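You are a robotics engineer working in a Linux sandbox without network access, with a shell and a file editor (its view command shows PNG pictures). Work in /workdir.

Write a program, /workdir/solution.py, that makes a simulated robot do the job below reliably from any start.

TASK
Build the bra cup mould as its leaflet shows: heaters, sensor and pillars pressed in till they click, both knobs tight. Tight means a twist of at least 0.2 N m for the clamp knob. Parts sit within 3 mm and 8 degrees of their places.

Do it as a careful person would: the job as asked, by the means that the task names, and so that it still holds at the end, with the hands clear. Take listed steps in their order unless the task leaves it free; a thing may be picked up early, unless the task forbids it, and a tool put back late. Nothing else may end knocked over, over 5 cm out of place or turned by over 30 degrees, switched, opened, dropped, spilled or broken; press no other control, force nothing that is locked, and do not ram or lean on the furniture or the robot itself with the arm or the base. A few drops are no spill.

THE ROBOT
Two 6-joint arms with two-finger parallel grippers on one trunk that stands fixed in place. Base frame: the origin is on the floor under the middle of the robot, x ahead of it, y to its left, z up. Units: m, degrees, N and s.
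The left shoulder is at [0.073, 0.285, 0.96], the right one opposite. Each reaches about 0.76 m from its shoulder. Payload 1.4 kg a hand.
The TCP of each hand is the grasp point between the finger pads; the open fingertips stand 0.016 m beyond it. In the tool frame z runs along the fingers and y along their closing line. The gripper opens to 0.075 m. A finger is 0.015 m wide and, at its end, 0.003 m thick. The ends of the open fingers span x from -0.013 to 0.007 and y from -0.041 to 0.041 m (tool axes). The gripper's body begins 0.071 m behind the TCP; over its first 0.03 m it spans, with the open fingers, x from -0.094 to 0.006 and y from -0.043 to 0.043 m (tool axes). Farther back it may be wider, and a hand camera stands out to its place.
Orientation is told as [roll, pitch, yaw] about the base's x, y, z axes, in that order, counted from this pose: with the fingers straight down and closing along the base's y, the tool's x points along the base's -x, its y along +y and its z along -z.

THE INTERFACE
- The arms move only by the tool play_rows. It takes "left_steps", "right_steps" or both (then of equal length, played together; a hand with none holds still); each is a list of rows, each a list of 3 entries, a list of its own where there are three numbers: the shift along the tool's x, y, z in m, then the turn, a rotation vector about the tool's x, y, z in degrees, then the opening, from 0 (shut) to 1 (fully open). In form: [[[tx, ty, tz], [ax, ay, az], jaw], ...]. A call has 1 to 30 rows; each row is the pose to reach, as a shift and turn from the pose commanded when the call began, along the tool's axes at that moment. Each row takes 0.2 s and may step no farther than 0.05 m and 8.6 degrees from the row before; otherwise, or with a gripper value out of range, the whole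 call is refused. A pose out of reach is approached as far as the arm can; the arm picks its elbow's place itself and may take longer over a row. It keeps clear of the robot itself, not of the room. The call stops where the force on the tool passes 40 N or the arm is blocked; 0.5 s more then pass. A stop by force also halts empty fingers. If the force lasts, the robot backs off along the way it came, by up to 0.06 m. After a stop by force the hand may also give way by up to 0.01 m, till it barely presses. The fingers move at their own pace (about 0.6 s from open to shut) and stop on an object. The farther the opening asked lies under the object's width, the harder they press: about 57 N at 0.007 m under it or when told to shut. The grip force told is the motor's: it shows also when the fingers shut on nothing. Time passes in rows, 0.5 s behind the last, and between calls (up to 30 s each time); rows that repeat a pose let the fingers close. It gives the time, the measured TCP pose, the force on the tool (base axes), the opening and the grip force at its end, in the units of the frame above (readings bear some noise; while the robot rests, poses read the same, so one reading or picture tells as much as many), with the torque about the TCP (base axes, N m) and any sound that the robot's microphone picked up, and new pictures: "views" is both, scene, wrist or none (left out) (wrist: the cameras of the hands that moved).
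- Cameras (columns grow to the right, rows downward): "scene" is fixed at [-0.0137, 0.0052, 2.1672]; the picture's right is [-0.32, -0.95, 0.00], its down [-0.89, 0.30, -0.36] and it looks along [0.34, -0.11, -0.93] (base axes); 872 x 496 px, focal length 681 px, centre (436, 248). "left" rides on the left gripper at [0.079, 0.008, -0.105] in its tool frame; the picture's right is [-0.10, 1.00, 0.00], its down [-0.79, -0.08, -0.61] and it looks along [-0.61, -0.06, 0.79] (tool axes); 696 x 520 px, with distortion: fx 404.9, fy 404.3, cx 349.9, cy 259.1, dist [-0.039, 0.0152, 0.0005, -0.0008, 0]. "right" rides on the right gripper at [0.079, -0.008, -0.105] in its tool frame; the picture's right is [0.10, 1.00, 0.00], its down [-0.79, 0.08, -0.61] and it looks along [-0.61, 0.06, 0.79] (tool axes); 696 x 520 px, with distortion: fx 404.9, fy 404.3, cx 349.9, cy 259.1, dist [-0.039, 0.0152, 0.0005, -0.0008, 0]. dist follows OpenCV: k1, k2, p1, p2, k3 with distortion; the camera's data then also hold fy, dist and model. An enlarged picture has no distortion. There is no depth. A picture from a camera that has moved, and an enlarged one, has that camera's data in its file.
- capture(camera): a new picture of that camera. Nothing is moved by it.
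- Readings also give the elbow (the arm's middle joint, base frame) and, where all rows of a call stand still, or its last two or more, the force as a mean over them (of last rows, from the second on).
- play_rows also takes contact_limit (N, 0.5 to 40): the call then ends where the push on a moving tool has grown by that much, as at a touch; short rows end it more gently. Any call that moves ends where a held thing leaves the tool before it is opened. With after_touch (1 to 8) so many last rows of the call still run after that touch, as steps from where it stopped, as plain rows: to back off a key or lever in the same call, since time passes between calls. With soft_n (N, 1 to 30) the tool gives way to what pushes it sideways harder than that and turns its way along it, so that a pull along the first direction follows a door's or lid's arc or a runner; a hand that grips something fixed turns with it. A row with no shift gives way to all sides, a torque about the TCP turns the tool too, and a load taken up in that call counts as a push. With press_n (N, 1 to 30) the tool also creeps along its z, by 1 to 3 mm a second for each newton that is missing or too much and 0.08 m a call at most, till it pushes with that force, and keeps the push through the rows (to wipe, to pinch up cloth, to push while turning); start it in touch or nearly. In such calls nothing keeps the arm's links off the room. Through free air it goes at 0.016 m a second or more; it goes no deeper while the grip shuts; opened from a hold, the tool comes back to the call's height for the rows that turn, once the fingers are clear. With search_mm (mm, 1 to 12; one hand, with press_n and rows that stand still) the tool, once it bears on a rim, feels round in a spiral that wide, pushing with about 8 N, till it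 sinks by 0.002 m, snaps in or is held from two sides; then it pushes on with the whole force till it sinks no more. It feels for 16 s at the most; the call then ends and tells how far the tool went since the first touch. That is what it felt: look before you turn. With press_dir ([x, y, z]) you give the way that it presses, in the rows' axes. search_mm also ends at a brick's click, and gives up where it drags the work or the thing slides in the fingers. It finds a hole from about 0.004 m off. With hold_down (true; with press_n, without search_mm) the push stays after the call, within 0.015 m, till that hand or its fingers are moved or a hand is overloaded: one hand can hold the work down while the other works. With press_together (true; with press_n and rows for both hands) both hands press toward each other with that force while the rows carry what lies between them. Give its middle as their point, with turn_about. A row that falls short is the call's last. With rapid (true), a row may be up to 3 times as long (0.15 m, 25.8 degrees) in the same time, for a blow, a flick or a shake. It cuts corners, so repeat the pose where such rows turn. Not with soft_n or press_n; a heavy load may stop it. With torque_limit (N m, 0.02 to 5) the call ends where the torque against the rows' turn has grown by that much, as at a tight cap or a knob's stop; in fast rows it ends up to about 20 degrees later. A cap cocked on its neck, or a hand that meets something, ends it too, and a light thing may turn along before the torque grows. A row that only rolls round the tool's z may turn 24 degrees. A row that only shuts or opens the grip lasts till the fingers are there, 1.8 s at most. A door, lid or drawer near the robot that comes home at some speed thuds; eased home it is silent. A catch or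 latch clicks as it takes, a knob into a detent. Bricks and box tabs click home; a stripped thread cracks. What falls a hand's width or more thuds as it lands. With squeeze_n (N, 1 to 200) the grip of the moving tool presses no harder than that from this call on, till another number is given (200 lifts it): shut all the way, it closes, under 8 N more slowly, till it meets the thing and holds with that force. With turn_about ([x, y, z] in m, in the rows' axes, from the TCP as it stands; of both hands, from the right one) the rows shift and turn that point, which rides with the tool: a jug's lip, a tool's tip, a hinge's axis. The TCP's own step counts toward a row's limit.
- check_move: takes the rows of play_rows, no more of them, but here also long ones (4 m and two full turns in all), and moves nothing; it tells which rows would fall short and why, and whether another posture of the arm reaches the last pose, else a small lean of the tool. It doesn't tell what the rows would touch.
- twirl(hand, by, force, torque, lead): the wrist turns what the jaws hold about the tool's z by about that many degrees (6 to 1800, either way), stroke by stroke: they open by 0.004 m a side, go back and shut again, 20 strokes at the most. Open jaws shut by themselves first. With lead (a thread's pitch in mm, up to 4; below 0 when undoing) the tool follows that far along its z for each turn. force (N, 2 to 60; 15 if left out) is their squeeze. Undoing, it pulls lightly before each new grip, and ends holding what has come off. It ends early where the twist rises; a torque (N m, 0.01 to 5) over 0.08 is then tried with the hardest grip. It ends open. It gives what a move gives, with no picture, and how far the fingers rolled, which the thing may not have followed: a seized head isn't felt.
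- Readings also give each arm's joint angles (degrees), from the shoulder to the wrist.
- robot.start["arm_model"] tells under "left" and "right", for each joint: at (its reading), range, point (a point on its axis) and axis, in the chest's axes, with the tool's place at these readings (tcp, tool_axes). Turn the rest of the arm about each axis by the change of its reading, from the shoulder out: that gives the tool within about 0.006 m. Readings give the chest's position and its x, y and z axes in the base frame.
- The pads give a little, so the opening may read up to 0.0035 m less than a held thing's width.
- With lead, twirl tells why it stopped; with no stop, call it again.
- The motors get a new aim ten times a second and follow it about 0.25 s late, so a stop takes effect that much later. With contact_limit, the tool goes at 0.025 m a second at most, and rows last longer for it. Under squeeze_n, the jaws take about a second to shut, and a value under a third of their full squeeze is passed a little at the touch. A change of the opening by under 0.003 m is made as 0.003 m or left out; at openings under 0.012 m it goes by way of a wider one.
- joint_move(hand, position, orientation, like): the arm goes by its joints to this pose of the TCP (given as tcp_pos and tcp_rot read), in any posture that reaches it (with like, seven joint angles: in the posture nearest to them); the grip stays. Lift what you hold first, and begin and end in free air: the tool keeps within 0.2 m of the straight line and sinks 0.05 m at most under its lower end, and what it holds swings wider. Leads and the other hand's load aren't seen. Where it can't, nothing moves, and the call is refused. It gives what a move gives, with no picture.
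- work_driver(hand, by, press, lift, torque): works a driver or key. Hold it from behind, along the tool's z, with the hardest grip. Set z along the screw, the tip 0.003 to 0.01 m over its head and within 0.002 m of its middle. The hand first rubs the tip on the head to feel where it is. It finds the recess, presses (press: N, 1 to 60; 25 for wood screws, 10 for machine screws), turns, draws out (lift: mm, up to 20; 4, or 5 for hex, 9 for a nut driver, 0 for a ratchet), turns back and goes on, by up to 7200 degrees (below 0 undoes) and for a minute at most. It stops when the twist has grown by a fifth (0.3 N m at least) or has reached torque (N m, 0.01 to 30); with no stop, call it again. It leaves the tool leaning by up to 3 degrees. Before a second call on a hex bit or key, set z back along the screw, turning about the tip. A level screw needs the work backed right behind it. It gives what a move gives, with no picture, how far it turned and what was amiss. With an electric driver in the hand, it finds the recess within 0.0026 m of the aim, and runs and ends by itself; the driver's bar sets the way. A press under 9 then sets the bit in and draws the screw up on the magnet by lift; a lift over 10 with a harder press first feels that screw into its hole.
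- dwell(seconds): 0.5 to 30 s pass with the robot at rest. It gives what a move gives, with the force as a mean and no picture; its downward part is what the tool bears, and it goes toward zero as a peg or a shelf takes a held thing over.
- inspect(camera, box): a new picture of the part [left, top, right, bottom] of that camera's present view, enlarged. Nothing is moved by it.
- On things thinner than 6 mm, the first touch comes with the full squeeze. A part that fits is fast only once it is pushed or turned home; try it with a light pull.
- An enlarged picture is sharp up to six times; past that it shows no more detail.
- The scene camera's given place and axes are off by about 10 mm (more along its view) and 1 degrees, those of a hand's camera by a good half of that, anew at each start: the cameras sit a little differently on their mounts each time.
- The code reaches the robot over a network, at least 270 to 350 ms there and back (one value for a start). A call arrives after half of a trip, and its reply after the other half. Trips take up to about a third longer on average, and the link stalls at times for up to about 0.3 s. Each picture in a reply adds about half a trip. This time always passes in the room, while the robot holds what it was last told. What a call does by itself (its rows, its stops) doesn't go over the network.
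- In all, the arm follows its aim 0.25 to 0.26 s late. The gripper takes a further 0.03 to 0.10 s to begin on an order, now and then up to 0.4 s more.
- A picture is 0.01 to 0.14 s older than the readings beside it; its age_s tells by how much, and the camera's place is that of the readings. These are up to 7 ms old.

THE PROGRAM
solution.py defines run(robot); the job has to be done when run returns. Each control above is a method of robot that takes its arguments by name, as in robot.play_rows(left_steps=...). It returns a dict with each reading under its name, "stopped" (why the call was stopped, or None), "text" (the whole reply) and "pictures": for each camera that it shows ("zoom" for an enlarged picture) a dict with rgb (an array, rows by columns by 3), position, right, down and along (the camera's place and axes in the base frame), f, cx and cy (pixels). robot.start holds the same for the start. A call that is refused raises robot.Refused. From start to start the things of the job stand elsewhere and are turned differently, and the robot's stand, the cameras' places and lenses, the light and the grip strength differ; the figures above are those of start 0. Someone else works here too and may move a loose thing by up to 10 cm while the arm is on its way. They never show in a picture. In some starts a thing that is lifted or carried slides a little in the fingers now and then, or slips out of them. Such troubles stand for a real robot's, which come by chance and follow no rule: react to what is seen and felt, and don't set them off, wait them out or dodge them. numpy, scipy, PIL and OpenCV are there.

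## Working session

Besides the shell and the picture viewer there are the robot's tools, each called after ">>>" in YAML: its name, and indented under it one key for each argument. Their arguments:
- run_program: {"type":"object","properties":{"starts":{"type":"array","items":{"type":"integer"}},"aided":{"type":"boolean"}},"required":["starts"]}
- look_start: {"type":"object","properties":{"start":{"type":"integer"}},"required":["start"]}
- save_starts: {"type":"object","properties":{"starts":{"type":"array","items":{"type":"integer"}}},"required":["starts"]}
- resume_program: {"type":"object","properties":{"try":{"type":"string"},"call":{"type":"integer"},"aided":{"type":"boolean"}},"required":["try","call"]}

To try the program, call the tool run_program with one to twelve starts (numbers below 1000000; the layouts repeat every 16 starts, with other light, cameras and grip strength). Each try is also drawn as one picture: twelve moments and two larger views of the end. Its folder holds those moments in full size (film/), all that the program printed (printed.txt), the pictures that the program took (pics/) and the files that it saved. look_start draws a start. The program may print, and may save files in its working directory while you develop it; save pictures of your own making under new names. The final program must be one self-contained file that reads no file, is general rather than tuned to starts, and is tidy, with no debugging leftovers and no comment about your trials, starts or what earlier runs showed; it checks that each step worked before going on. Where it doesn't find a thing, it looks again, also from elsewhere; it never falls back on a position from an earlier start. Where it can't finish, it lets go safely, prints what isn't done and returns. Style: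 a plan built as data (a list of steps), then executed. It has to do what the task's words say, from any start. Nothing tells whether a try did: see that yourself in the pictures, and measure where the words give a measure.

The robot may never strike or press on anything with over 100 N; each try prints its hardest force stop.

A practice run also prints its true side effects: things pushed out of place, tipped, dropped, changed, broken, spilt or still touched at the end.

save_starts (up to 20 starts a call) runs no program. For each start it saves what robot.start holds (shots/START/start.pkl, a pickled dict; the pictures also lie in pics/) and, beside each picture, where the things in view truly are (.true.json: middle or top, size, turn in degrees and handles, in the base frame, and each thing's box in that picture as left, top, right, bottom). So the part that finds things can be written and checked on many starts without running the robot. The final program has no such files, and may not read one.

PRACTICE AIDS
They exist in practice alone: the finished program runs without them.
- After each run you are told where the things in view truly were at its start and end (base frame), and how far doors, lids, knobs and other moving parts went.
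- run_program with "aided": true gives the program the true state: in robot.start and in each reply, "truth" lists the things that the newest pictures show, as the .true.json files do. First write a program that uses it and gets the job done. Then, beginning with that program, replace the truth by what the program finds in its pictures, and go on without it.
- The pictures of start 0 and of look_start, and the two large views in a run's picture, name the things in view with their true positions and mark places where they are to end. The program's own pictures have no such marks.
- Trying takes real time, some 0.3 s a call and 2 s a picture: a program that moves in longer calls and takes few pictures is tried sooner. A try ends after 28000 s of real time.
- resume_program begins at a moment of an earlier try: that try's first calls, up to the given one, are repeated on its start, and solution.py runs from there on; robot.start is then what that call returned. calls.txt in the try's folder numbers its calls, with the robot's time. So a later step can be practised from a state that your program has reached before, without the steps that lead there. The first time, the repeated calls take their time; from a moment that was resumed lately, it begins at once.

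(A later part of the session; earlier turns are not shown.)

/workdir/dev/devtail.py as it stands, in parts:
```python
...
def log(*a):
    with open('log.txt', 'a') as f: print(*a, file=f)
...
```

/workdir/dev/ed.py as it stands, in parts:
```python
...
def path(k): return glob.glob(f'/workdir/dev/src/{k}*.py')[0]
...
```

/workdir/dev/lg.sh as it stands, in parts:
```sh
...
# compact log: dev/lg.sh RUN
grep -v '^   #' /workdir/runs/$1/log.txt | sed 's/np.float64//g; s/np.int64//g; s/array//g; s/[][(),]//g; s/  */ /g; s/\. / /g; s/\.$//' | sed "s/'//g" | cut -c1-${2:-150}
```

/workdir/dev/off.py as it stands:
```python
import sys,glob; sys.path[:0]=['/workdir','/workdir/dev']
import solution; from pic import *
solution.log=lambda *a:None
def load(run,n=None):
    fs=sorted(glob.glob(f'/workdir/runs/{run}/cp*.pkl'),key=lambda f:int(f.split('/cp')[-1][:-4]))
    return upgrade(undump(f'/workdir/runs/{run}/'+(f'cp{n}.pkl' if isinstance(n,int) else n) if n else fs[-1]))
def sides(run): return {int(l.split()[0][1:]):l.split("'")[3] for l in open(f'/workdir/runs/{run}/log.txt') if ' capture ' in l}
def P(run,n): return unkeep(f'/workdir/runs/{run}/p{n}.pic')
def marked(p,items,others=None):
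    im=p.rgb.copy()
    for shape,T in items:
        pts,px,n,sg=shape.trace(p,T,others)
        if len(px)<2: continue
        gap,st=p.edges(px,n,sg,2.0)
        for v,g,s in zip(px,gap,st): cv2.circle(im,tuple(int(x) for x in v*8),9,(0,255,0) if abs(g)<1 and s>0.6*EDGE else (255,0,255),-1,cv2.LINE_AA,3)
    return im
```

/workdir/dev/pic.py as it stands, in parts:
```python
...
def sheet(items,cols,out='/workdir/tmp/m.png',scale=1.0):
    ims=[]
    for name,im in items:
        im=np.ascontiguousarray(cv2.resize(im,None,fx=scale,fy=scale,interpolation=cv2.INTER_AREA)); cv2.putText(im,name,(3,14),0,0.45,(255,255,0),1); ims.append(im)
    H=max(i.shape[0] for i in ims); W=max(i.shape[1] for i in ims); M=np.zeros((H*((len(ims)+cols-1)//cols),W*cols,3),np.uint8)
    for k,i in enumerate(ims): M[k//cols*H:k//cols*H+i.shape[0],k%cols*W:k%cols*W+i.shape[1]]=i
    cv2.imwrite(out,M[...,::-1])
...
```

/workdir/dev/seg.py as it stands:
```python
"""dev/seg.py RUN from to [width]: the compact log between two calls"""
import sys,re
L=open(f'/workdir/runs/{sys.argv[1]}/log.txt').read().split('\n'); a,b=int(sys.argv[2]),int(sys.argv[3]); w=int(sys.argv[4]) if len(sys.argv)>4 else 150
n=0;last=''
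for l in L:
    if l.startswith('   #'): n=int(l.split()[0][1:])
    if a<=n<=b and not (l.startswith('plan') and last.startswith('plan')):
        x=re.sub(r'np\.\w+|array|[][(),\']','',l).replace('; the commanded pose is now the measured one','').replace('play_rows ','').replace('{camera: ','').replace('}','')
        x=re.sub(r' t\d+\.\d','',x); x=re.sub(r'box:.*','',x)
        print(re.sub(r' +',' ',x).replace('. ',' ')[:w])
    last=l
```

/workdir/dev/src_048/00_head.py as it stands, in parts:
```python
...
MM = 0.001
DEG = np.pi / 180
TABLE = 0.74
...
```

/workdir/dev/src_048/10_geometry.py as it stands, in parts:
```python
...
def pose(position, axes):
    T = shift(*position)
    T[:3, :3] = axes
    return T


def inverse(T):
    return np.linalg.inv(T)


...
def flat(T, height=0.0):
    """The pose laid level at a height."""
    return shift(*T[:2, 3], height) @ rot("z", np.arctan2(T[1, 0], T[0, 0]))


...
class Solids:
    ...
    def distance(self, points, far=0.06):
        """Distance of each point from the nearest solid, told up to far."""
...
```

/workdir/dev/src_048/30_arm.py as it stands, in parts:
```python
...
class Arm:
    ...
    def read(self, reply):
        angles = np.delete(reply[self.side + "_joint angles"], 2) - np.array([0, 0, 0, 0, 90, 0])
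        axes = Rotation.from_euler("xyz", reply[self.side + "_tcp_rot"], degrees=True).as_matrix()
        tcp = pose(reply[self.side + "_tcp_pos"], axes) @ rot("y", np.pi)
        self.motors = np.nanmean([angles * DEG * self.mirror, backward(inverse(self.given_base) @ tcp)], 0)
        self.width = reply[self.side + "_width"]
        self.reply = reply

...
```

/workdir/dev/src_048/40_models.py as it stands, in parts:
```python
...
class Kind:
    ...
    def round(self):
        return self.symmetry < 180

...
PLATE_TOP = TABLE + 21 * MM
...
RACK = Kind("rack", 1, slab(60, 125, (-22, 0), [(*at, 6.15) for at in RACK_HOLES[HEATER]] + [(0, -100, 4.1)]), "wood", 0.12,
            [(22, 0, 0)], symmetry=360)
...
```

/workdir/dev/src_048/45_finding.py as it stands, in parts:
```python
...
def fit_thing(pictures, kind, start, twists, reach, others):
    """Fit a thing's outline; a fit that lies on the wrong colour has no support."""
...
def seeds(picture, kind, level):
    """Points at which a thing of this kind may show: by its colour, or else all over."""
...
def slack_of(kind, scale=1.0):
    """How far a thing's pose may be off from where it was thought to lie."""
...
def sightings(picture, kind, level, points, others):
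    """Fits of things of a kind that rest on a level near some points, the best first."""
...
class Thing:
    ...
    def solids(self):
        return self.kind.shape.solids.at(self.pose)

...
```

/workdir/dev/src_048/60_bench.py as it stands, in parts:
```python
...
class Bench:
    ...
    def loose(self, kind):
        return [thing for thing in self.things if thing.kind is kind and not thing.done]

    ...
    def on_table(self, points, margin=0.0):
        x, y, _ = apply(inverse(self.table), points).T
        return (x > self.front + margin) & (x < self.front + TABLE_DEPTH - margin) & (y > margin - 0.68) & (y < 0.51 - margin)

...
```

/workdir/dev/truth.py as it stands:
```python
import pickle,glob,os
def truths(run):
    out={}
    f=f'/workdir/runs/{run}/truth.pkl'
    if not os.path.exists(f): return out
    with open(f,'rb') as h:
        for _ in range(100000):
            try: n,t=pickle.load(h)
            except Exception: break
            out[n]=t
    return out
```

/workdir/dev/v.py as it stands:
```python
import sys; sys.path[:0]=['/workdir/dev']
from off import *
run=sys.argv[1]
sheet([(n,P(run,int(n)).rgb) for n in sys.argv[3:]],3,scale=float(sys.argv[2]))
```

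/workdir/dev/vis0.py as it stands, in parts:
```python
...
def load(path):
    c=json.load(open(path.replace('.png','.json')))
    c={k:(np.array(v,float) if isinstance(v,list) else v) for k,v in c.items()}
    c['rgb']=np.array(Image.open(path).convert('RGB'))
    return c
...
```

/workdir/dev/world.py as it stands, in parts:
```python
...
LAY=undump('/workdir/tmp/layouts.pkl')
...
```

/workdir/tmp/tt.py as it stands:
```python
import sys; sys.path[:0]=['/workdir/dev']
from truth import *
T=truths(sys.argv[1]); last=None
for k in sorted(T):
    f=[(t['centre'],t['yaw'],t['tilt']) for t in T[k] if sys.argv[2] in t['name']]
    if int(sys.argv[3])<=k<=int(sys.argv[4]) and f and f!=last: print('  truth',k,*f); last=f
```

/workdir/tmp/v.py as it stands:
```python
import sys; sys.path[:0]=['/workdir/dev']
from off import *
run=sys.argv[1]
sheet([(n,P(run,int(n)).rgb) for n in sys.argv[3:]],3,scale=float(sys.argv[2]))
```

```bash
cd /workdir; cat dev/world.py dev/pic.py | head -70; cat > tmp/r1.py <<'EOF'
import sys; sys.path[:0]=['/workdir/dev']
from world import *
def survey_pictures(run):
    L=open(f'/workdir/runs/{run}/log.txt').read().split('\n'); a=next(i for i,l in enumerate(L) if l.startswith('CHECKPOINT'))
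    b=next(i for i,l in enumerate(L) if i>a and l.startswith(('survey','sift')))
    return int(L[a].split()[1]),[(int(l.split()[0][1:]),l.split("'")[3]) for l in L[a:b] if ' capture ' in l]
run='048_start30'; n,ps=survey_pictures(run); B=load(run,n); B2=load(run,120); pics=[]
for k,side in ps:
    arm=B.arms[side=='left']; p=P(run,k); pics.append((k,p))
W=B.mould.pose@inverse(flat(LAY[14]['plate'],PLATE_TOP)); tr=[W@T for k,T in LAY[14]['things'] if k is RACK][0]; print('true',tr[:3,3],np.arctan2(tr[1,0],tr[0,0])/DEG)
bad=B2.loose(RACK)[0].pose; print('bad',bad[:3,3],np.arctan2(bad[1,0],bad[0,0])/DEG)
ims=[]
for k,p in pics:
    others=B.solids(); pts=seeds(p,RACK,TABLE); pts=pts[B.on_table(pts,-.04)&(others.distance(pts)>2*MM)]
    fs=sightings(p,RACK,TABLE,pts,others) if len(pts) else []
    ft=fit_thing([p],RACK,tr,slack_of(RACK),5*MM,others)
    print(k,len(pts),'true fit',round(ft.support,2),ft.count,'|',[(round(f.support,2),f.count,round(f.merit,2),(f.pose[:2,3]/MM).round(),round(np.arctan2(f.pose[1,0],f.pose[0,0])/DEG)) for f in fs[:2]])
    if ft.count>30: ims.append((k,marked(p,[(RACK.shape,bad)])))
sheet(ims,3,scale=.6)
EOF
python3 tmp/r1.py | sed 's/np.float64//g; s/array//g'
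```

```text
"""offline benches from true layouts"""
import sys; sys.path[:0]=['/workdir/dev']
from off import *
import copy
LAY=undump('/workdir/tmp/layouts.pkl')
def bench_of(s,lay=None):
    L=lay or LAY[s%16]; B=load('046_start6')
    for a in B.arms:
        a.errors=a.errors*0; a.rest=watching_posture(a,L['plate'][:3,3]); a.motors=a.rest.copy(); a.command=a.rest.copy(); a.held=None; a.lost=False; a.width=a.opening=FULL_OPENING
    B.mould=Thing(PLATE,flat(L['plate'],PLATE_TOP),sure=True,done=True); B.things=[B.mould]; B.table=B.mould.pose
    B.leaflet=LEAFLET.solids.at(L['leaflet']); B.front=(inverse(flat(B.table,TABLE))@L['leaflet'])[0,3]-LEAFLET_SETBACK
    for k,T in L['things']:
        t=Thing(k,T,2.0,sure=True); B.things.append(t)
        if k is RACK: B.things+=[Thing(PILLAR,p.pose,2.0,t,sure=True) for p in B.seats(t,PILLAR)]
    B.left_end=.5; B.rack_home=B.loose(RACK)[0].pose
    for t in B.loose(FRAME)+B.loose(DIE): B.left_end=max(B.left_end,apply(inverse(B.table),skin(t.solids))[:,1].max())
    spots=np.stack(grid(np.arange(0.1,1.1,0.015),np.arange(-1.0,0.7,0.015),[TABLE]),1)
    B.spots=spots[B.on_table(spots,-0.03)&(B.leaflet.distance(spots)>0.005)]
    B.bare=np.where(B.on_table(B.spots)&(B.solids().distance(B.spots+.012*Z)>.004),1.,-1.)
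    B.chance=np.random.default_rng(s)
    return B
if __name__=='__main__':
    from top import top
    sheet([(s,top(bench_of(int(s)),k=330)[:,30:-20]) for s in sys.argv[1:]],4)
import sys; sys.path[:0]=['/workdir']
from solution import *
def sheet(items,cols,out='/workdir/tmp/m.png',scale=1.0):
    ims=[]
    for name,im in items:
        im=np.ascontiguousarray(cv2.resize(im,None,fx=scale,fy=scale,interpolation=cv2.INTER_AREA)); cv2.putText(im,name,(3,14),0,0.45,(255,255,0),1); ims.append(im)
    H=max(i.shape[0] for i in ims); W=max(i.shape[1] for i in ims); M=np.zeros((H*((len(ims)+cols-1)//cols),W*cols,3),np.uint8)
    for k,i in enumerate(ims): M[k//cols*H:k//cols*H+i.shape[0],k%cols*W:k%cols*W+i.shape[1]]=i
    cv2.imwrite(out,M[...,::-1])
if __name__=='__main__':
    sheet([(f.split('/')[-1],undump(f).rgb) for f in sys.argv[3:]],int(sys.argv[1]),scale=float(sys.argv[2]))
true [ 0.66 -0.34  0.76] -0.09449409579340154
bad [ 0.6  -0.41  0.76] -90.26696037983434
54 2 true fit 0.0 0 | [((0.34), 228, (0.45), ([684., 286.]), 180), ((0.35), 166, (0.43), ([527., 348.]), 180)]
56 1 true fit 0.0 0 | [((0.15), 150, (0.08), ([526., 242.]), -6), ((0.15), 160, (0.08), ([449., 248.]), -177)]
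60 1 true fit 0.46 105 | [((0.46), 105, (0.68), ([ 661., -346.]), 0), ((0.46), 105, (0.68), ([ 661., -346.]), 0)]
62 1 true fit 0.72 217 | [((0.72), 217, (1.99), ([ 659., -341.]), 0), ((0.71), 217, (1.94), ([ 659., -341.]), 0)]
64 1 true fit 0.72 197 | [((0.75), 197, (2.13), ([ 662., -339.]), 0), ((0.75), 197, (2.12), ([ 662., -339.]), 0)]
67 1 true fit 0.59 88 | [((0.26), 102, (0.21), ([ 598., -407.]), 91), ((0.26), 79, (0.21), ([ 671., -352.]), -16)]
69 0 true fit 0.82 15 | []
71 1 true fit 0.6 135 | [((0.62), 135, (1.32), ([ 659., -339.]), 0), ((0.61), 135, (1.28), ([ 659., -339.]), 0)]
74 1 true fit 0.53 29 | [((0.52), 64, (0.75), ([ 661., -338.]), -180), ((0.46), 78, (0.63), ([ 661., -288.]), -180)]
79 0 true fit 0.0 0 | []
82 1 true fit 0.0 0 | [((0.34), 218, (0.44), ([518., 255.]), -1), ((0.33), 218, (0.42), ([518., 255.]), 0)]
84 1 true fit 0.86 14 | [((0.25), 118, (0.21), ([460., 188.]), 121), ((0.24), 140, (0.21), ([429., 140.]), -81)]
88 1 true fit 0.77 141 | [((0.78), 141, (2.11), ([ 665., -342.]), 0), ((0.74), 141, (1.87), ([ 666., -342.]), 0)]
91 1 true fit 0.69 78 | [((0.91), 44, (2.13), ([ 594., -405.]), -90), ((0.23), 119, (0.17), ([ 605., -405.]), 90)]
93 1 true fit 0.69 158 | [((0.68), 158, (1.63), ([ 660., -339.]), 0), ((0.67), 161, (1.62), ([ 661., -339.]), 0)]
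98 0 true fit 0.0 0 | []
100 1 true fit 0.0 0 | [((0.2), 108, (0.13), ([435., 260.]), 167), ((0.17), 184, (0.11), ([519., 343.]), -1)]Traceback (most recent call last):
  File "/workdir/tmp/r1.py", line 19, in <module>
    sheet(ims,3,scale=.6)
    ~~~~~^^^^^^^^^^^^^^^^
  File "/workdir/dev/pic.py", line 6, in sheet
    im=np.ascontiguousarray(cv2.resize(im,None,fx=scale,fy=scale,interpolation=cv2.INTER_AREA)); cv2.putText(im,name,(3,14),0,0.45,(255,255,0),1); ims.append(im)
                                                                                                 ~~~~~~~~~~~^^^^^^^^^^^^^^^^^^^^^^^^^^^^^^^^^^^^^
cv2.error: OpenCV(4.12.0) :-1: error: (-5:Bad argument) in function 'putText'
> Overload resolution failed:
>  - Can't convert object to 'str' for 'text'
>  - Can't convert object to 'str' for 'text'
```

```bash
cd /workdir; python3 dev/seg.py 048_start30 300 400 130 | grep -v 'capture\|inspect' | awk '!/^ #/ || /stopped|snap|short|click|thud/' | cut -c1-200; python3 tmp/tt.py 048_start30 heater 300 420 | cut -c1-200 | tail -12
```

```text
put heater height 0.2 heard 
plan heater 7.8 8 0l13:0.9 1l13:4.1
recheck heater 0.9 0.89 104 1.0 -1.2 -1.5 -0 0 0.1 -0.2
recheck heater 0.7 0.81 108 1.0 0.1 0.9 1.1 0 0.2 0.4
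seize heater left miss -0.1 0.5 -0.2 0.1 0.1 0.2 tilt 34
host plate 0.88 424 0.8 0.5 -4.5 0.1 -0.2 -0 
watch plate 0.87 570 -3.9 -0.9 1.1 -0.4 0.6 0 
held heater 0.73 164 -2 -0.2 0.6 0 -0.6 -0.1 aside 1 endon 0
suit 4.0 0
peck 0 -0.6 -2.3 -0.1 drift 0 0 0.
peck 1 0.8 -0.8 -2 drift -0.2 -0.8 0 
peck 2 -1.3 -4.4 -3.3 drift -0 -1 0.
peck 2 2 -3.3 -5.6 drift -0 -1 0.
lowered 9.9
peck 3 1.3 -1.5 -4.8 drift 0.4 -1.6 0 
peck 3 2.4 -3.7 -6.3 drift 0.4 -1.6 0 
lowered 8.2
press 18 None 1.5 3 -1 
press 24 None -0.5 -0.8 -2 
 #330 l n15 p0.6399 0.0255 0.808 F-10.7 6.4 7.2 w0.0147 g58.5 stopped in row 9 left hand: the arm was blocked
press 28 stopped in row 9 left hand: the arm was blocked -4.6 -0.3 -8.5
put heater height -0.2 heard 
host plate 0.88 348 -1.4 0.2 -1.7 0.1 0.6 0 
sits heater 0.66 77 0.6 -0.9 5.6 0.8
host plate 0.66 389 3.9 -0.1 3.4 -0.2 -0.3 0.1
touch 4.7 0 6.7
touch 2.8 0.5 5.8
touch -0.4 -0.9 6 
press 16 None -3.9 0.8 -0.3
press 24 None -3.9 4.9 -0.2
 #343 l n15 p0.6547 0.0202 0.8242 F-4.9 2.1 4.3 w0.0 g44.9 stopped in row 9 left hand: the arm was blocked hand on something outsi
press 30 stopped in row 9 left hand: the arm was blocked hand on something outside 1.5 0.4 -6.9
 #344 l n21 p0.657 0.0187 0.82 F-3.3 1.2 2.5 w0.0 g45.3 stopped in row 10 left hand: the arm was blocked hand on something outside
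press 36 stopped in row 10 left hand: the arm was blocked hand on something outside 4.9 -1.6 -12 
pressed heater 4.5 -2.5 -6 -1.6 -3.4 -0.2
TROUBLE 346 fit heater 1 of 4 : the heater is not home @ fit_part
host plate 0.97 343 6.6 -2.9 -1.4 0.2 0.5 0 
sits heater 0.74 86 0 -0 4.5 0.5
host plate 0.73 467 0.6 -0.9 2.5 -0.2 -0.4 -0.1
touch 4.5 -1.7 0.2
touch 1.8 -2 13.3
touch 0.4 -0.7 4.3
press 16 None -1.4 0.3 0.5
press 24 None -5.9 0.3 0.7
 #359 l n15 p0.6592 0.0156 0.8266 F-5.1 2.1 2.1 w0.0 g45.4 stopped in row 9 left hand: the arm was blocked hand on something outsi
press 30 stopped in row 9 left hand: the arm was blocked hand on something outside -1.9 -0.4 -4.6
 #360 l n21 p0.6519 0.0169 0.8111 F-7.5 3.3 1.2 w0.0 g45.9 heard: snap | stopped in row 11 left hand: the arm was blocked hand on 
press 36 snap stopped in row 11 left hand: the arm was blocked hand on something outside -7.6 0.7 -20.5
pressed heater snap -7.2 -0 -16.2 -1.5 -4.3 -0.6
TROUBLE 362 fit heater 1 of 4 : the left arm was stopped: out of reach @ fit_part>press_home>line>follow>send
 #364 l n1 p0.6601 0.0171 0.8536 F-4.7 1.6 -0.7 w0.032 g0.0 stopped in row 1 left hand: the arm was blocked
TROUBLE 364 fit heater 1 of 4 : the left arm was stopped: stopped in row 1 left hand: the arm was blocked @ recover>free_hands>wit
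CHECKPOINT 366
STEP fit heater 2 of 4 366 cpu 164 wall 1696 MB 202 252
plan heater 11.9 142 0r15:0.6 78r15:0.1 78r7:0.8 1r7:3.1
recheck heater 0.88 0.87 120 1.0 -2.2 -0.2 -1.6 0.3 -0 1 
recheck heater 0.9 0.9 129 1.0 0 0.2 -2 1 -0.1 -0.1
seize heater right miss 0.1 -0.6 1.4 -0.5 0.1 0.2 tilt 20
held heater 0.74 127 0.9 -0.1 3.1 -0 -1.9 0 aside 0 endon 0
put heater height 1.8 heard 
plan heater 6.1 8 0r7:0.5 1r7:3.1
recheck heater 0.89 0.89 102 1.0 5.1 1.7 0.4 -0 0.1 0.8
recheck heater 0.59 0.75 104 1.0 -0 -0.1 -0 -0.1 0.1 0.1
seize heater right miss 0.6 1.7 -1.7 -0.3 0.1 0.1 tilt 32
  truth 306 ([0.402, -0.139, 0.748], 69.0, 90) ([0.479, -0.313, 0.748], 98.0, 90) ([0.408, -0.215, 0.748], -90.0, 90) ([0.46, -0.194, 0.748], 175.0, 90)
  truth 316 ([0.402, -0.139, 0.748], 69.0, 90) ([0.479, -0.313, 0.748], 98.0, 90) ([0.662, 0.037, 0.804], 52.0, 0) ([0.46, -0.194, 0.748], 175.0, 90)
  truth 333 ([0.402, -0.139, 0.748], 69.0, 90) ([0.479, -0.313, 0.748], 98.0, 90) ([0.656, 0.028, 0.769], 53.0, 2) ([0.46, -0.194, 0.748], 175.0, 90)
  truth 349 ([0.402, -0.139, 0.748], 69.0, 90) ([0.479, -0.313, 0.748], 98.0, 90) ([0.656, 0.029, 0.768], 53.0, 1) ([0.46, -0.194, 0.748], 175.0, 90)
  truth 372 ([0.402, -0.139, 0.748], 69.0, 90) ([0.656, 0.029, 0.764], 54.0, 2) ([0.46, -0.194, 0.748], 175.0, 90)
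  truth 383 ([0.402, -0.139, 0.748], 69.0, 90) ([0.656, 0.029, 0.764], 54.0, 2) ([0.497, -0.554, 0.767], -60.0, 90)
  truth 390 ([0.402, -0.139, 0.748], 69.0, 90) ([0.656, 0.029, 0.764], 54.0, 2) ([0.504, -0.554, 0.748], -59.0, 90)
  truth 401 ([0.402, -0.139, 0.748], 69.0, 90) ([0.656, 0.029, 0.764], 54.0, 2) ([0.681, -0.114, 0.805], 136.0, 1)
  truth 411 ([0.402, -0.139, 0.748], 69.0, 90) ([0.656, 0.029, 0.764], 54.0, 1) ([0.655, -0.096, 0.807], 136.0, 0)
```

```bash
cd /workdir; python3 dev/seg.py 048_start30 398 470 130 | grep -v 'capture\|inspect' | cut -c1-200; python3 tmp/tt.py 048_start30 heater 398 470 | sed 's/.*0.764\], 54.0, [0-9])//' | cut -c1-200 | tail -12
```

```text
 #398 r n4 p0.4956 -0.5587 0.7774 F0.4 -0.6 -0.5 w0.0147 g58.5 
 #399 r n27 p0.6702 -0.2184 0.8548 F-3.9 0.1 0.0 w0.0147 g58.6 
 #400 r n8 p0.6769 -0.1201 0.8135 F0.1 -0.1 -0.6 w0.0147 g58.6 
host plate 0.25 362 -3.7 0 -0.7 0.1 0 1.8
watch plate 0.88 663 -18.9 5.5 5.1 -0.2 -0.4 0 
held heater 0.57 175 -2.2 -0.1 4.3 0.1 0.4 -0.1 aside 1 endon 0
 #403 r n2 p0.6572 -0.1136 0.7955 F2.9 0.2 -2.1 w0.0147 g58.6 
 #404 r n1 p0.659 -0.1126 0.7963 F1.5 0.2 -0.6 w0.0147 g59.1 
 #405 r n8 p0.6589 -0.1123 0.7876 F-3.7 -1.9 5.4 w0.0147 g59.1 
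peck 0 0.8 -0.6 1.4 drift 0 0 0.
 #406 r n10 p0.6617 -0.1146 0.788 F-0.5 -0.3 3.8 w0.0147 g59.2 
peck 1 3.5 -3.5 0.1 drift 0.3 -0.2 0 
 #407 r n10 p0.6572 -0.111 0.7877 F-1.9 -0.6 5.0 w0.0147 g58.8 
peck 2 -1 0.2 -0.4 drift 1.2 -1.1 0 
 #408 r n10 p0.6588 -0.1123 0.7878 F-2.8 -1.1 3.8 w0.0147 g58.7 
peck 3 -0 -1 -0.8 drift 1 -1.1 0 
 #409 r n6 p0.6605 -0.1136 0.8126 F-0.2 -0.2 -1.4 w0.0147 g58.7 
 #410 r n3 p0.6519 -0.1026 0.8163 F4.6 1.2 -0.8 w0.0147 g58.5 
host plate 0.26 405 -4.1 -3.6 0.9 -0.2 0.1 1.4
watch plate 0.87 663 -19 5.5 5.1 -0.2 -0.4 0 
held heater 0.5 208 -1.6 -0.1 3.4 0.1 3.3 -0.2 aside 1 endon 0
 #413 r n2 p0.6613 -0.1144 0.8087 F1.3 -0.1 1.2 w0.0147 g59.0 
 #414 r n1 p0.6577 -0.1119 0.7926 F-2.4 -0.6 0.9 w0.0147 g58.6 
 #415 r n8 p0.6595 -0.1123 0.7869 F-1.9 -1.8 4.2 w0.0147 g58.6 
peck 4 1.1 -0.3 1.4 drift 0.9 -1.2 0 
 #416 r n10 p0.6567 -0.1096 0.7868 F-0.3 -0.9 3.8 w0.0147 g58.8 
peck 5 -1.5 2.3 0.1 drift 1 -1.3 0 
 #417 r n10 p0.6581 -0.1131 0.7864 F-3.1 -0.5 4.4 w0.0147 g59.0 
peck 6 -0.6 -0.6 -0.3 drift 0.9 -1 0 
 #418 r n10 p0.6603 -0.1114 0.7863 F-6.0 -2.5 5.1 w0.0147 g59.1 
peck 7 1.9 0.3 -0.7 drift 0.8 -0.9 0 
 #419 r n10 p0.6569 -0.1124 0.7864 F-0.6 -0.1 4.1 w0.0147 g59.3 
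peck 8 -1.1 -0.5 -0.1 drift 1 -1 0.
 #420 r n6 p0.6572 -0.1124 0.8082 F-0.5 -0.5 -0.6 w0.0147 g58.5 
 #421 r n2 p0.652 -0.1016 0.8142 F4.7 0.9 -2.3 w0.0147 g58.8 
host plate 0.29 410 -5.5 -5 0.6 -0.4 -0 1.1
watch plate 0.86 654 -18.9 5.3 5 -0.2 -0.4 0 
held heater 0.47 179 0.4 -0 -2 -0 1.3 0 aside 1 endon 0
 #424 r n2 p0.6645 -0.1068 0.8047 F-2.9 -0.8 1.2 w0.0147 g58.8 
 #425 r n1 p0.6659 -0.1088 0.7952 F-0.3 0.0 0.1 w0.0147 g59.6 
 #426 r n8 p0.6637 -0.1067 0.7866 F-0.1 -2.0 4.0 w0.0147 g59.3 
peck 9 0.9 0.4 1.7 drift 1 -1.1 0 
 #427 r n10 p0.6621 -0.1044 0.7867 F-1.9 -1.0 3.4 w0.0147 g58.7 
peck 10 -1.1 2.8 -0.5 drift 1 -0.9 0 
 #428 r n10 p0.6628 -0.1104 0.7866 F-3.3 0.6 4.9 w0.0147 g59.0 
peck 11 0 -2.8 0.1 drift 0.8 -0.7 0 
 #429 r n10 p0.6666 -0.1059 0.7865 F-1.2 -1.3 5.0 w0.0147 g58.9 
peck 12 3.5 1.1 -0.6 drift 1 -0.9 0 
 #430 r n10 p0.6604 -0.1066 0.7867 F-0.9 -1.0 3.0 w0.0147 g59.0 
peck 13 -2.4 0.4 -0.2 drift 1.3 -0.8 0 
 #431 r n10 p0.6646 -0.1079 0.7867 F0.2 0.8 2.6 w0.0147 g59.1 
peck 14 1.8 -0.8 -0.2 drift 1.2 -0.9 0 
 #432 r n6 p0.6656 -0.108 0.8084 F-2.0 -0.6 -0.3 w0.0147 g58.7 
 #433 r n3 p0.6748 -0.1183 0.8104 F-3.3 -0.4 0.1 w0.0147 g59.3 
host plate 0.23 412 -0.8 -0.1 -0.3 -0.5 0.1 0.9
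watch plate 0.85 653 -18.9 4.8 4.8 -0.2 -0.4 0 
held heater 0.62 197 -4.4 -0.4 3.4 0.2 1.9 -0.3 aside 1 endon 0
 #436 r n2 p0.6572 -0.1102 0.7989 F2.4 1.1 -1.4 w0.0147 g59.0 
 #437 r n1 p0.66 -0.1095 0.7995 F0.1 0.5 0.3 w0.0147 g58.5 
 #438 r n8 p0.6592 -0.11 0.7853 F-7.2 -1.2 6.7 w0.0147 g59.1 
peck 15 2.2 2.2 2.3 drift 1.3 -0.7 0 
 #439 r n10 p0.6551 -0.1139 0.7863 F-0.2 -1.9 3.8 w0.0147 g58.9 
peck 16 -2.3 -1 0.8 drift 1.6 -0.7 0 
 #440 r n10 p0.6601 -0.1125 0.7861 F-0.9 -1.2 3.9 w0.0147 g58.8 
peck 17 2.4 -0.1 0.1 drift 1.5 -0.6 0 
 #441 r n10 p0.6551 -0.1098 0.7859 F-0.1 -0.5 5.1 w0.0147 g58.8 
peck 18 -2.2 2 -0.8 drift 1.5 -0.6 0 
 #442 r n10 p0.6568 -0.1143 0.7853 F-4.9 -0.5 5.4 w0.0147 g58.8 
peck 19 -1 -0.9 -1.2 drift 1.4 -0.6 0 
 #443 r n6 p0.6569 -0.1136 0.8075 F0.9 0.3 -1.8 w0.0147 g59.2 
TROUBLE 443 fit heater 2 of 4 : the heater does not find its seat @ fit_part>move>carry>put>insert
held heater 0.69 125 -3.9 -0.1 3.4 0.1 2.2 -0.2 aside 0 endon 0
 #445 r n26 p0.5613 -0.5065 0.8755 F2.7 -1.1 -1.0 w0.0147 g59.0 
 #446 r n9 p0.495 -0.5549 0.7815 F-1.8 1.8 -0.7 w0.0147 g58.8 
held heater 0.66 124 -3.9 -0 3.2 0.2 2.2 -0.3 aside 0 endon 0
 #448 r n1 p0.4995 -0.5564 0.7701 F-2.4 2.4 0.9 w0.0147 g58.5 
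 #449 r n2 p0.5013 -0.5582 0.7653 F-0.4 0.5 0.6 w0.0147 g58.8 
 #450 r n1 p0.502 -0.5584 0.763 F-1.6 1.1 0.6 w0.0147 g58.9 
put heater height 0.8 heard 
 #451 r n1 p0.5024 -0.5589 0.7634 F-0.2 0.1 -1.0 w0.0147 g59.3 
 #452 r n9 p0.48 -0.5728 0.8137 F3.1 -3.9 -0.8 w0.0317 g0.0 
 #453 r n1 p0.4802 -0.5721 0.813 F-1.3 2.2 -0.2 w0.0317 g0.1 
 #454 r n1 p0.4802 -0.5722 0.8132 F-0.3 0.4 -0.2 w0.0317 g0.0 
plan heater 6.3 8 0r7:0.5 1r7:3.1
 #455 r n4 p0.4728 -0.5648 0.8239 F-0.6 1.5 -0.7 w0.0749 g0.0 
recheck heater 0.84 0.84 97 1.0 4.8 -0.7 0.6 0 -0 -0.6
 #457 r n4 p0.4782 -0.5749 0.8024 F-0.9 -0.7 0.4 w0.0317 g0.0 
recheck heater 0.73 0.81 107 1.0 -0.4 -0 1.3 -0 0 -0.3
 #459 r n2 p0.4918 -0.5637 0.7773 F-1.2 1.0 1.8 w0.0317 g0.1 
 #460 r n1 p0.4903 -0.5662 0.7772 F1.6 -1.7 -1.1 w0.0317 g0.0 
 #461 r n1 p0.49 -0.5659 0.7771 F1.6 -1.2 -0.1 w0.0317 g0.1 
 #462 r n5 p0.5017 -0.5595 0.756 F-3.7 0.8 2.0 w0.0317 g0.1 
 #463 r n1 p0.5019 -0.5597 0.7564 F-0.6 0.0 0.4 w0.0317 g0.1 
seize heater right miss 1.5 1.9 -2 -0.5 0.3 -0.1 tilt 32
 #464 r n1 p0.5019 -0.5597 0.7563 F-0.6 0.2 1.0 w0.0144 g59.4 
 #465 r n4 p0.5016 -0.5613 0.7811 F1.2 -2.7 -0.7 w0.0144 g58.7 
 #466 r n27 p0.6709 -0.2168 0.8558 F-4.5 0.2 0.3 w0.0147 g59.2 
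 #467 r n8 p0.673 -0.1181 0.8094 F-0.9 -0.3 1.2 w0.0147 g58.9 
host plate 0.22 418 -2.8 0.7 0.2 -0.4 -0 1.2
watch plate 0.85 652 -18.9 4.7 4.8 -0.2 -0.4 -0 
held heater 0.55 177 -1.9 -0.1 3.6 0 0.8 -0.1 aside 1 endon 0
 #470 r n2 p0.6592 -0.1119 0.8012 F4.0 0.3 -1.6 w0.0147 g59.0 
 ([0.681, -0.114, 0.805], 136.0, 1)
 ([0.655, -0.096, 0.807], 136.0, 0)
 ([0.656, -0.094, 0.806], 136.0, 2)
 ([0.656, -0.094, 0.806], 136.0, 2)
 ([0.677, -0.109, 0.803], 136.0, 2)
 ([0.66, -0.106, 0.8], 136.0, 1)
 ([0.502, -0.549, 0.773], -59.0, 91)
 ([0.508, -0.553, 0.748], -60.0, 90)
 ([0.677, -0.112, 0.801], 143.0, 0)
```

```bash
cd /workdir; for r in runs/048_start*; do echo $r $(grep -h '^host' $r/log.txt | tr -d '[]' | awk '{k=($2=="die")?1:0; s=$(3+k); n++; if (s<0.62) printf("%s:%s/%s ", substr($2,1,2), s, $(4+k))} END {print "n", n}' | cut -c1-400); done; grep -n 'TROUBLE\|^stray\|^drag\|^room' runs/048_start31/log.txt | cut -c1-170;  python3 tmp/tt.py 048_start31 heater 100 1400 | cut -c1-200 | awk 'NR<40'
```

```text
runs/048_start16 pl:0.61/522 pl:0.55/282 pl:0.55/845 pl:0.61/314 pl:0.57/350 n 53
runs/048_start17 pl:0.6/241 pl:0.52/565 pl:0.0/0 pl:0.57/362 pl:0.56/412 pl:0.5/570 pl:0.58/431 pl:0.59/404 pl:0.57/389 pl:0.57/468 pl:0.59/441 pl:0.56/444 pl:0.56/433 n 55
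runs/048_start18 pl:0.0/0 pl:0.28/242 pl:0.4/84 pl:0.0/0 pl:0.53/294 pl:0.51/342 pl:0.54/626 pl:0.48/503 pl:0.53/503 pl:0.6/482 pl:0.45/500 pl:0.49/471 pl:0.59/572 n 72
runs/048_start20 pl:0.59/307 pl:0.57/319 pl:0.0/0 ra:0.55/426 pl:0.57/575 pl:0.5/486 pl:0.41/537 pl:0.61/485 pl:0.38/547 pl:0.3/633 pl:0.53/733 pl:0.58/740 pl:0.54/565 pl:0.47/648 pl:0.61/834 pl:0.28/249 pl:0.47/395 pl:0.5/377 pl:0.45/607 pl:0.57/472 pl:0.57/468 pl:0.58/454 pl:0.57/457 pl:0.59/422 pl:0.52/468 pl:0.61/442 pl:0.58/338 pl:0.51/343 pl:0.59/792 pl:0.52/678 n 56
runs/048_start21 pl:0.17/261 pl:0.46/505 pl:0.57/325 pl:0.52/287 pl:0.58/1016 pl:0.47/722 pl:0.0/0 pl:0.61/342 pl:0.56/509 pl:0.58/330 pl:0.54/317 pl:0.47/161 pl:0.53/587 pl:0.49/470 pl:0.59/672 pl:0.61/662 pl:0.61/849 pl:0.55/747 n 50
runs/048_start25 ra:0.49/314 pl:0.21/68 pl:0.48/106 pl:0.0/0 pl:0.56/319 pl:0.0/0 n 46
runs/048_start27 pl:0.0/0 pl:0.59/451 pl:0.45/336 pl:0.36/285 pl:0.36/269 pl:0.61/266 pl:0.57/528 pl:0.0/0 pl:0.57/305 pl:0.56/339 pl:0.59/308 pl:0.5/548 pl:0.44/506 pl:0.49/465 pl:0.44/463 pl:0.61/469 pl:0.54/361 pl:0.57/343 n 53
runs/048_start28 ra:0.61/463 ra:0.59/518 ra:0.53/436 pl:0.54/582 pl:0.61/418 pl:0.51/351 pl:0.49/274 pl:0.56/680 pl:0.0/0 pl:0.49/544 pl:0.49/480 pl:0.61/456 pl:0.53/191 pl:0.55/539 pl:0.5/472 pl:0.58/543 pl:0.58/547 pl:0.6/533 n 53
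runs/048_start30 pl:0.25/362 pl:0.26/405 pl:0.29/410 pl:0.23/412 pl:0.22/418 pl:0.23/419 pl:0.22/414 pl:0.23/415 pl:0.23/430 pl:0.27/398 pl:0.2/415 pl:0.25/396 pl:0.2/424 pl:0.3/394 pl:0.28/398 pl:0.3/424 pl:0.2/418 pl:0.26/407 pl:0.22/412 pl:0.27/402 pl:0.22/419 pl:0.26/394 pl:0.27/421 pl:0.27/441 pl:0.21/416 pl:0.28/394 pl:0.28/395 pl:0.22/428 pl:0.23/390 pl:0.3/415 pl:0.23/388 pl:0.28/376 pl:0.18/407 pl:0.29/42
runs/048_start31 ra:0.48/382 ra:0.55/511 ra:0.54/458 ra:0.54/393 n 30
163:stray sensor [ 484. -132.  746.]
165:room sensor {'pillar0': -3, 'pillar1': 0, 'rack14': -1}
168:drag [-16. -28.   0.] gap 15.0 swept 0
198:room sensor {}
199:room sensor {}
370:TROUBLE 244 fit heater 2 of 4 : the heater is not in its seat @ fit_part
582:TROUBLE 400 fit heater 2 of 4 : the heater does not find its seat @ fit_part>move>carry>put>insert
710:TROUBLE 474 fit heater 2 of 4 : the heater does not find its seat @ fit_part>move>carry>put>insert
847:TROUBLE 558 fit heater 3 of 4 : the heater is not where it was @ fit_part>move>carry>approach
1038:TROUBLE 725 fit heater 4 of 4 : the fingers missed the heater @ fit_part>move>carry>seize
1065:TROUBLE 745 fit heater 4 of 4 : the fingers missed the heater @ fit_part>move>carry>seize
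1090:TROUBLE 763 fit heater 4 of 4 : the fingers missed the heater @ fit_part>move>carry>seize
1187:TROUBLE 855 fit heater 4 of 4 : the heater is not where it was @ fit_part>move>carry>approach
1284:TROUBLE 945 fit heater 4 of 4 : the fingers missed the heater @ fit_part>move>carry>seize
1367:TROUBLE 1021 fit heater 4 of 4 : the fingers missed the heater @ fit_part>move>carry>seize
1392:TROUBLE 1039 fit heater 4 of 4 : the fingers missed the heater @ fit_part>move>carry>seize
1418:TROUBLE 1058 fit heater 4 of 4 : the fingers missed the heater @ fit_part>move>carry>seize
1581:TROUBLE 1212 fit heater 4 of 4 : the fingers missed the heater @ fit_part>move>carry>seize
1606:TROUBLE 1230 fit heater 4 of 4 : the heater is not where it was @ fit_part>move>carry>approach
1712:TROUBLE 1329 fit heater 4 of 4 : the fingers missed the heater @ fit_part>move>carry>seize
1742:TROUBLE 1351 fit heater 4 of 4 : the fingers missed the heater @ fit_part>move>carry>seize
1770:TROUBLE 1372 fit heater 4 of 4 : the fingers missed the heater @ fit_part>move>carry>seize
1791:TROUBLE 1386 fit heater 4 of 4 : the fingers missed the heater @ fit_part>move>carry>seize
1812:TROUBLE 1400 fit heater 4 of 4 : the heater is not where it was @ fit_part>move>carry>approach
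  truth 100 ([0.557, -0.068, 0.748], -153.0, 90) ([0.365, -0.474, 0.748], 31.0, 90) ([0.368, -0.319, 0.748], -109.0, 90) ([0.615, -0.446, 0.748], 166.0, 90)
  truth 167 ([0.557, -0.068, 0.748], -153.0, 90) ([0.311, -0.115, 0.771], -179.0, 90) ([0.368, -0.319, 0.748], -109.0, 90) ([0.615, -0.446, 0.748], 166.0, 90)
  truth 174 ([0.557, -0.068, 0.748], -153.0, 90) ([0.311, -0.119, 0.748], -180.0, 90) ([0.368, -0.319, 0.748], -109.0, 90) ([0.615, -0.446, 0.748], 166.0, 90)
  truth 184 ([0.557, -0.068, 0.748], -153.0, 90) ([0.519, 0.074, 0.808], -15.0, 1) ([0.368, -0.319, 0.748], -109.0, 90) ([0.615, -0.446, 0.748], 166.0, 90)
  truth 199 ([0.557, -0.068, 0.748], -153.0, 90) ([0.506, 0.079, 0.764], -16.0, 2) ([0.368, -0.319, 0.748], -109.0, 90) ([0.615, -0.446, 0.748], 166.0, 90)
  truth 207 ([0.557, -0.068, 0.748], -153.0, 90) ([0.506, 0.079, 0.764], -16.0, 2) ([0.371, -0.552, 0.768], 179.0, 90) ([0.615, -0.446, 0.748], 166.0, 90)
  truth 213 ([0.557, -0.068, 0.748], -153.0, 90) ([0.506, 0.079, 0.764], -16.0, 2) ([0.373, -0.55, 0.748], 180.0, 90) ([0.615, -0.446, 0.748], 166.0, 90)
  truth 224 ([0.557, -0.068, 0.748], -153.0, 90) ([0.506, 0.079, 0.764], -16.0, 2) ([0.494, -0.048, 0.804], 180.0, 1) ([0.615, -0.446, 0.748], 166.0, 90)
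  truth 237 ([0.557, -0.068, 0.748], -153.0, 90) ([0.506, 0.079, 0.764], -16.0, 1) ([0.506, -0.048, 0.768], 180.0, 3) ([0.615, -0.446, 0.748], 166.0, 90)
  truth 341 ([0.382, -0.56, 0.748], -152.0, 90) ([0.506, 0.079, 0.764], -16.0, 1) ([0.506, -0.048, 0.768], 180.0, 3) ([0.615, -0.446, 0.748], 166.0, 90)
  truth 352 ([0.491, -0.048, 0.803], -116.0, 1) ([0.506, 0.079, 0.764], -16.0, 1) ([0.506, -0.048, 0.768], 180.0, 3) ([0.615, -0.446, 0.748], 166.0, 90)
  truth 362 ([0.494, -0.052, 0.801], -116.0, 1) ([0.506, 0.079, 0.764], -16.0, 0) ([0.506, -0.049, 0.768], -179.0, 2) ([0.615, -0.446, 0.748], 166.0, 90)
  truth 373 ([0.5, -0.056, 0.796], -115.0, 8) ([0.506, 0.079, 0.764], -16.0, 0) ([0.507, -0.048, 0.768], 179.0, 3) ([0.615, -0.446, 0.748], 166.0, 90)
  truth 385 ([0.541, -0.044, 0.803], -117.0, 5) ([0.506, 0.079, 0.764], -16.0, 0) ([0.506, -0.048, 0.768], -180.0, 3) ([0.615, -0.446, 0.748], 166.0, 90)
  truth 388 ([0.53, -0.044, 0.799], -116.0, 4) ([0.506, 0.079, 0.764], -16.0, 0) ([0.506, -0.048, 0.768], -180.0, 3) ([0.615, -0.446, 0.748], 166.0, 90)
  truth 391 ([0.504, -0.044, 0.805], -116.0, 4) ([0.506, 0.079, 0.764], -16.0, 0) ([0.506, -0.048, 0.768], -180.0, 3) ([0.615, -0.446, 0.748], 166.0, 90)
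  truth 392 ([0.503, -0.044, 0.805], -116.0, 4) ([0.506, 0.079, 0.764], -16.0, 0) ([0.506, -0.048, 0.768], -180.0, 3) ([0.615, -0.446, 0.748], 166.0, 90)
  truth 401 ([0.521, -0.043, 0.802], -116.0, 5) ([0.506, 0.079, 0.764], -16.0, 0) ([0.506, -0.049, 0.768], 178.0, 2) ([0.615, -0.446, 0.748], 166.0, 90)
  truth 404 ([0.432, -0.27, 0.799], 82.0, 4) ([0.506, 0.079, 0.764], -16.0, 0) ([0.506, -0.049, 0.768], 178.0, 2) ([0.615, -0.446, 0.748], 166.0, 90)
  truth 418 ([0.443, -0.267, 0.764], 81.0, 0) ([0.506, 0.079, 0.764], -16.0, 0) ([0.506, -0.049, 0.768], 178.0, 2) ([0.615, -0.446, 0.748], 166.0, 90)
  truth 428 ([0.512, -0.06, 0.803], 124.0, 0) ([0.506, 0.079, 0.764], -16.0, 0) ([0.506, -0.049, 0.768], 178.0, 2) ([0.615, -0.446, 0.748], 166.0, 90)
  truth 438 ([0.515, -0.041, 0.801], 126.0, 3) ([0.506, 0.079, 0.764], -16.0, 0) ([0.506, -0.049, 0.767], 180.0, 1) ([0.615, -0.446, 0.748], 166.0, 90)
  truth 449 ([0.489, -0.041, 0.791], 125.0, 4) ([0.506, 0.079, 0.764], -16.0, 0) ([0.506, -0.049, 0.766], 180.0, 2) ([0.615, -0.446, 0.748], 166.0, 90)
  truth 452 ([0.495, -0.039, 0.796], 125.0, 2) ([0.506, 0.079, 0.764], -16.0, 0) ([0.506, -0.049, 0.766], 180.0, 2) ([0.615, -0.446, 0.748], 166.0, 90)
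  truth 465 ([0.502, -0.059, 0.8], 124.0, 3) ([0.506, 0.079, 0.764], -16.0, 0) ([0.506, -0.048, 0.766], 179.0, 2) ([0.615, -0.446, 0.748], 166.0, 90)
  truth 475 ([0.498, -0.039, 0.8], 126.0, 4) ([0.506, 0.079, 0.764], -16.0, 0) ([0.506, -0.048, 0.766], 179.0, 2) ([0.615, -0.446, 0.748], 166.0, 90)
  truth 478 ([0.433, -0.267, 0.798], -157.0, 1) ([0.506, 0.079, 0.764], -16.0, 0) ([0.506, -0.048, 0.766], 179.0, 2) ([0.615, -0.446, 0.748], 166.0, 90)
  truth 491 ([0.442, -0.267, 0.764], -157.0, 0) ([0.506, 0.079, 0.764], -16.0, 0) ([0.506, -0.048, 0.766], 179.0, 2) ([0.615, -0.446, 0.748], 166.0, 90)
  truth 499 ([0.489, -0.049, 0.8], -157.0, 1) ([0.506, 0.079, 0.764], -16.0, 0) ([0.506, -0.048, 0.766], 179.0, 2) ([0.615, -0.446, 0.748], 166.0, 90)
  truth 509 ([0.495, -0.053, 0.799], -157.0, 1) ([0.506, 0.079, 0.764], -16.0, 0) ([0.506, -0.049, 0.765], 179.0, 2) ([0.615, -0.446, 0.748], 166.0, 90)
  truth 520 ([0.495, -0.052, 0.797], -157.0, 1) ([0.506, 0.079, 0.764], -16.0, 0) ([0.506, -0.049, 0.765], 179.0, 2) ([0.615, -0.446, 0.748], 166.0, 90)
  truth 532 ([0.495, -0.053, 0.797], -156.0, 1) ([0.506, 0.079, 0.764], -16.0, 0) ([0.506, -0.049, 0.765], 179.0, 2) ([0.615, -0.446, 0.748], 166.0, 90)
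  truth 540 ([0.444, -0.05, 0.763], -27.0, 180) ([0.506, 0.079, 0.764], -16.0, 0) ([0.506, -0.049, 0.765], 178.0, 2) ([0.615, -0.446, 0.748], 166.0, 90)
  truth 558 ([0.444, -0.05, 0.763], -27.0, 180) ([0.506, 0.079, 0.764], -16.0, 0) ([0.506, -0.049, 0.765], 178.0, 2) ([0.321, -0.113, 0.748], 178.0, 90)
  truth 650 ([0.444, -0.05, 0.763], -27.0, 180) ([0.506, 0.079, 0.764], -16.0, 0) ([0.506, -0.049, 0.765], 178.0, 2) ([0.36, 0.077, 0.801], 32.0, 1)
  truth 662 ([0.444, -0.05, 0.763], -27.0, 180) ([0.506, 0.079, 0.764], -16.0, 0) ([0.506, -0.049, 0.765], 178.0, 1) ([0.374, 0.079, 0.764], 31.0, 0)
  truth 731 ([0.442, -0.051, 0.763], -26.0, 180) ([0.506, 0.079, 0.764], -16.0, 0) ([0.506, -0.049, 0.765], 178.0, 1) ([0.374, 0.079, 0.764], 31.0, 0)
  truth 750 ([0.439, -0.051, 0.763], -24.0, 180) ([0.506, 0.079, 0.764], -16.0, 0) ([0.506, -0.049, 0.765], 178.0, 1) ([0.374, 0.079, 0.764], 31.0, 0)
  truth 768 ([0.436, -0.051, 0.763], -22.0, 180) ([0.506, 0.079, 0.764], -16.0, 0) ([0.506, -0.049, 0.765], 178.0, 1) ([0.374, 0.079, 0.764], 31.0, 0)
```

```bash
cd /workdir; python3 dev/seg.py 048_start31 222 262 130 | grep -v 'inspect' | cut -c1-200;  python3 dev/v.py 048_start31 0.6 224 237 240 242 244 247
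```

```text
 #222 r n30 p0.485 -0.0488 0.8556 F-1.9 0.1 0.1 w0.0144 g53.1 
 #223 r n2 p0.4874 -0.0464 0.8255 F-0.6 0.6 1.1 w0.0144 g52.6 
 #224 capture right
host plate 0.76 353 -0.7 -2.6 -1.1 0 0.1 -0.1
watch plate 0.8 609 -2.2 5.1 1.1 0.3 -0 0.4
held heater 0.79 93 0.3 0 -1 -0 -1 -0 aside 1 endon 1
suit -4.0 0
 #226 r n2 p0.4983 -0.0463 0.8173 F-0.7 -0.6 0.0 w0.0144 g53.5 
 #227 r n1 p0.5011 -0.047 0.8107 F-1.6 -0.5 -0.3 w0.0144 g52.8 
 #228 r n8 p0.5022 -0.0476 0.8012 F-0.4 -0.2 5.4 w0.0144 g52.4 
peck 0 1.5 -1 0.5 drift 0 0 0.
 #229 r n9 p0.4992 -0.0436 0.797 F0.9 -0.1 3.3 w0.0144 g52.9 
peck 1 -1.7 3.4 -4.5 drift 0.5 -0.3 0 
 #230 r n3 p0.5 -0.047 0.7892 F-0.3 0.7 6.3 w0.0144 g53.1 
peck 1 -0.5 1.9 -10.5 drift 0.5 -0.3 0 
 #231 r n4 p0.4996 -0.045 0.7896 F-4.0 -2.2 7.8 w0.0144 g53.0 
lowered 6.7
 #232 r n9 p0.5 -0.0458 0.7896 F-4.0 -1.5 5.2 w0.0144 g53.4 
press 18 None -0.6 0.2 -1.5
 #233 r n9 p0.5002 -0.0458 0.7887 F-3.0 -1.2 3.1 w0.0144 g52.8 
press 24 None 0.2 -0.7 -2.3
 #234 r n12 p0.5003 -0.0444 0.788 F0.6 -1.5 4.7 w0.0144 g53.1 
press 28 None -0.6 2.3 -2.6
put heater height 4.2 heard 
 #235 r n2 p0.5005 -0.045 0.7895 F-2.5 -1.0 -1.5 w0.0144 g52.9 
 #236 r n9 p0.5048 -0.0802 0.8329 F0.5 0.3 -0.9 w0.0324 g0.1 
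 #237 capture right
host plate 0.87 274 -1.5 1.2 -0.4 -0 0.1 0.3
sits heater 0.96 48 0.5 0.2 8.3 1.3
 #238 r n5 p0.5049 -0.0802 0.8821 F-0.9 0.3 -1.1 w0.0324 g0.0 
 #239 r n5 p0.5052 -0.0743 0.853 F-2.0 -0.4 -0.5 w0.0748 g0.0 
 #240 capture right
host plate 0.75 239 1.5 0.2 0.5 0 0.1 -0.2
sits heater 1.0 42 0.5 1 8.7 0.3
 #241 r n7 p0.4974 -0.1165 0.8722 F1.3 0.2 -0.8 w0.0748 g0.0 
 #242 capture right
host plate 0.7 262 -0.8 -0.3 -0.1 -0 -0.2 0.1
sits heater 0.95 57 0.2 0.1 7 0.4
 #243 r n7 p0.4939 -0.0813 0.8955 F1.8 -1.3 0.3 w0.0748 g0.0 
 #244 capture right
host plate 0.62 300 0.5 0.7 0.3 -0.1 0.1 -0.2
sits heater 0.97 38 0.3 0.5 7.1 0.7
TROUBLE 244 fit heater 2 of 4 : the heater is not in its seat @ fit_part
 #245 r n1 p0.4944 -0.0816 0.8951 F-0.4 0.0 0.2 w0.0748 g0.1 
 #246 r n1 p0.4944 -0.0816 0.8952 F-0.5 -0.5 -0.7 w0.0748 g0.0 
 #247 r n7 p0.4794 -0.1063 1.0129 F0.6 1.2 -0.1 w0.0748 g0.0 
 #248 capture right
 #249 r n11 p0.3828 -0.1883 0.9569 F1.7 -0.1 -0.1 w0.0748 g0.0 
 #250 capture right
 #251 r n12 p0.4692 -0.1605 0.9235 F-2.4 -0.6 -1.0 w0.0748 g0.0 
 #252 capture right
 #253 r n22 p0.444 -0.5425 1.0256 F-0.2 1.0 -1.0 w0.0748 g0.1 
 #254 capture right
 #255 r n28 p0.2778 -0.2855 0.9851 F1.2 -0.5 1.0 w0.0748 g0.1 
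 #256 capture right
 #257 r n24 p0.3714 0.0471 1.0015 F-1.7 -1.1 -0.8 w0.0748 g0.0 
 #258 capture right
 #259 r n21 p0.5506 -0.2576 1.0047 F1.3 1.1 0.0 w0.0748 g0.0 
 #260 capture right
 #261 r n30 p0.2371 -0.2362 1.094 F1.2 -0.1 1.7 w0.0748 g0.1 
 #262 r n2 p0.227 -0.2369 1.0912 F1.4 0.5 1.4 w0.0748 g0.1 Traceback (most recent call last):
  File "/workdir/dev/v.py", line 4, in <module>
    sheet([(n,P(run,int(n)).rgb) for n in sys.argv[3:]],3,scale=float(sys.argv[2]))
              ~^^^^^^^^^^^^
  File "/workdir/dev/off.py", line 8, in P
    def P(run,n): return unkeep(f'/workdir/runs/{run}/p{n}.pic')
                         ~~~~~~^^^^^^^^^^^^^^^^^^^^^^^^^^^^^^^^^
  File "/workdir/solution.py", line 2666, in unkeep
    j, f, c, place, screen, *tone = undump(name)
                                    ~~~~~~^^^^^^
  File "/workdir/solution.py", line 2660, in undump
    return U(open(name, 'rb')).load()
             ~~~~^^^^^^^^^^^^
FileNotFoundError: [Errno 2] No such file or directory: '/workdir/runs/048_start31/p247.pic'
```

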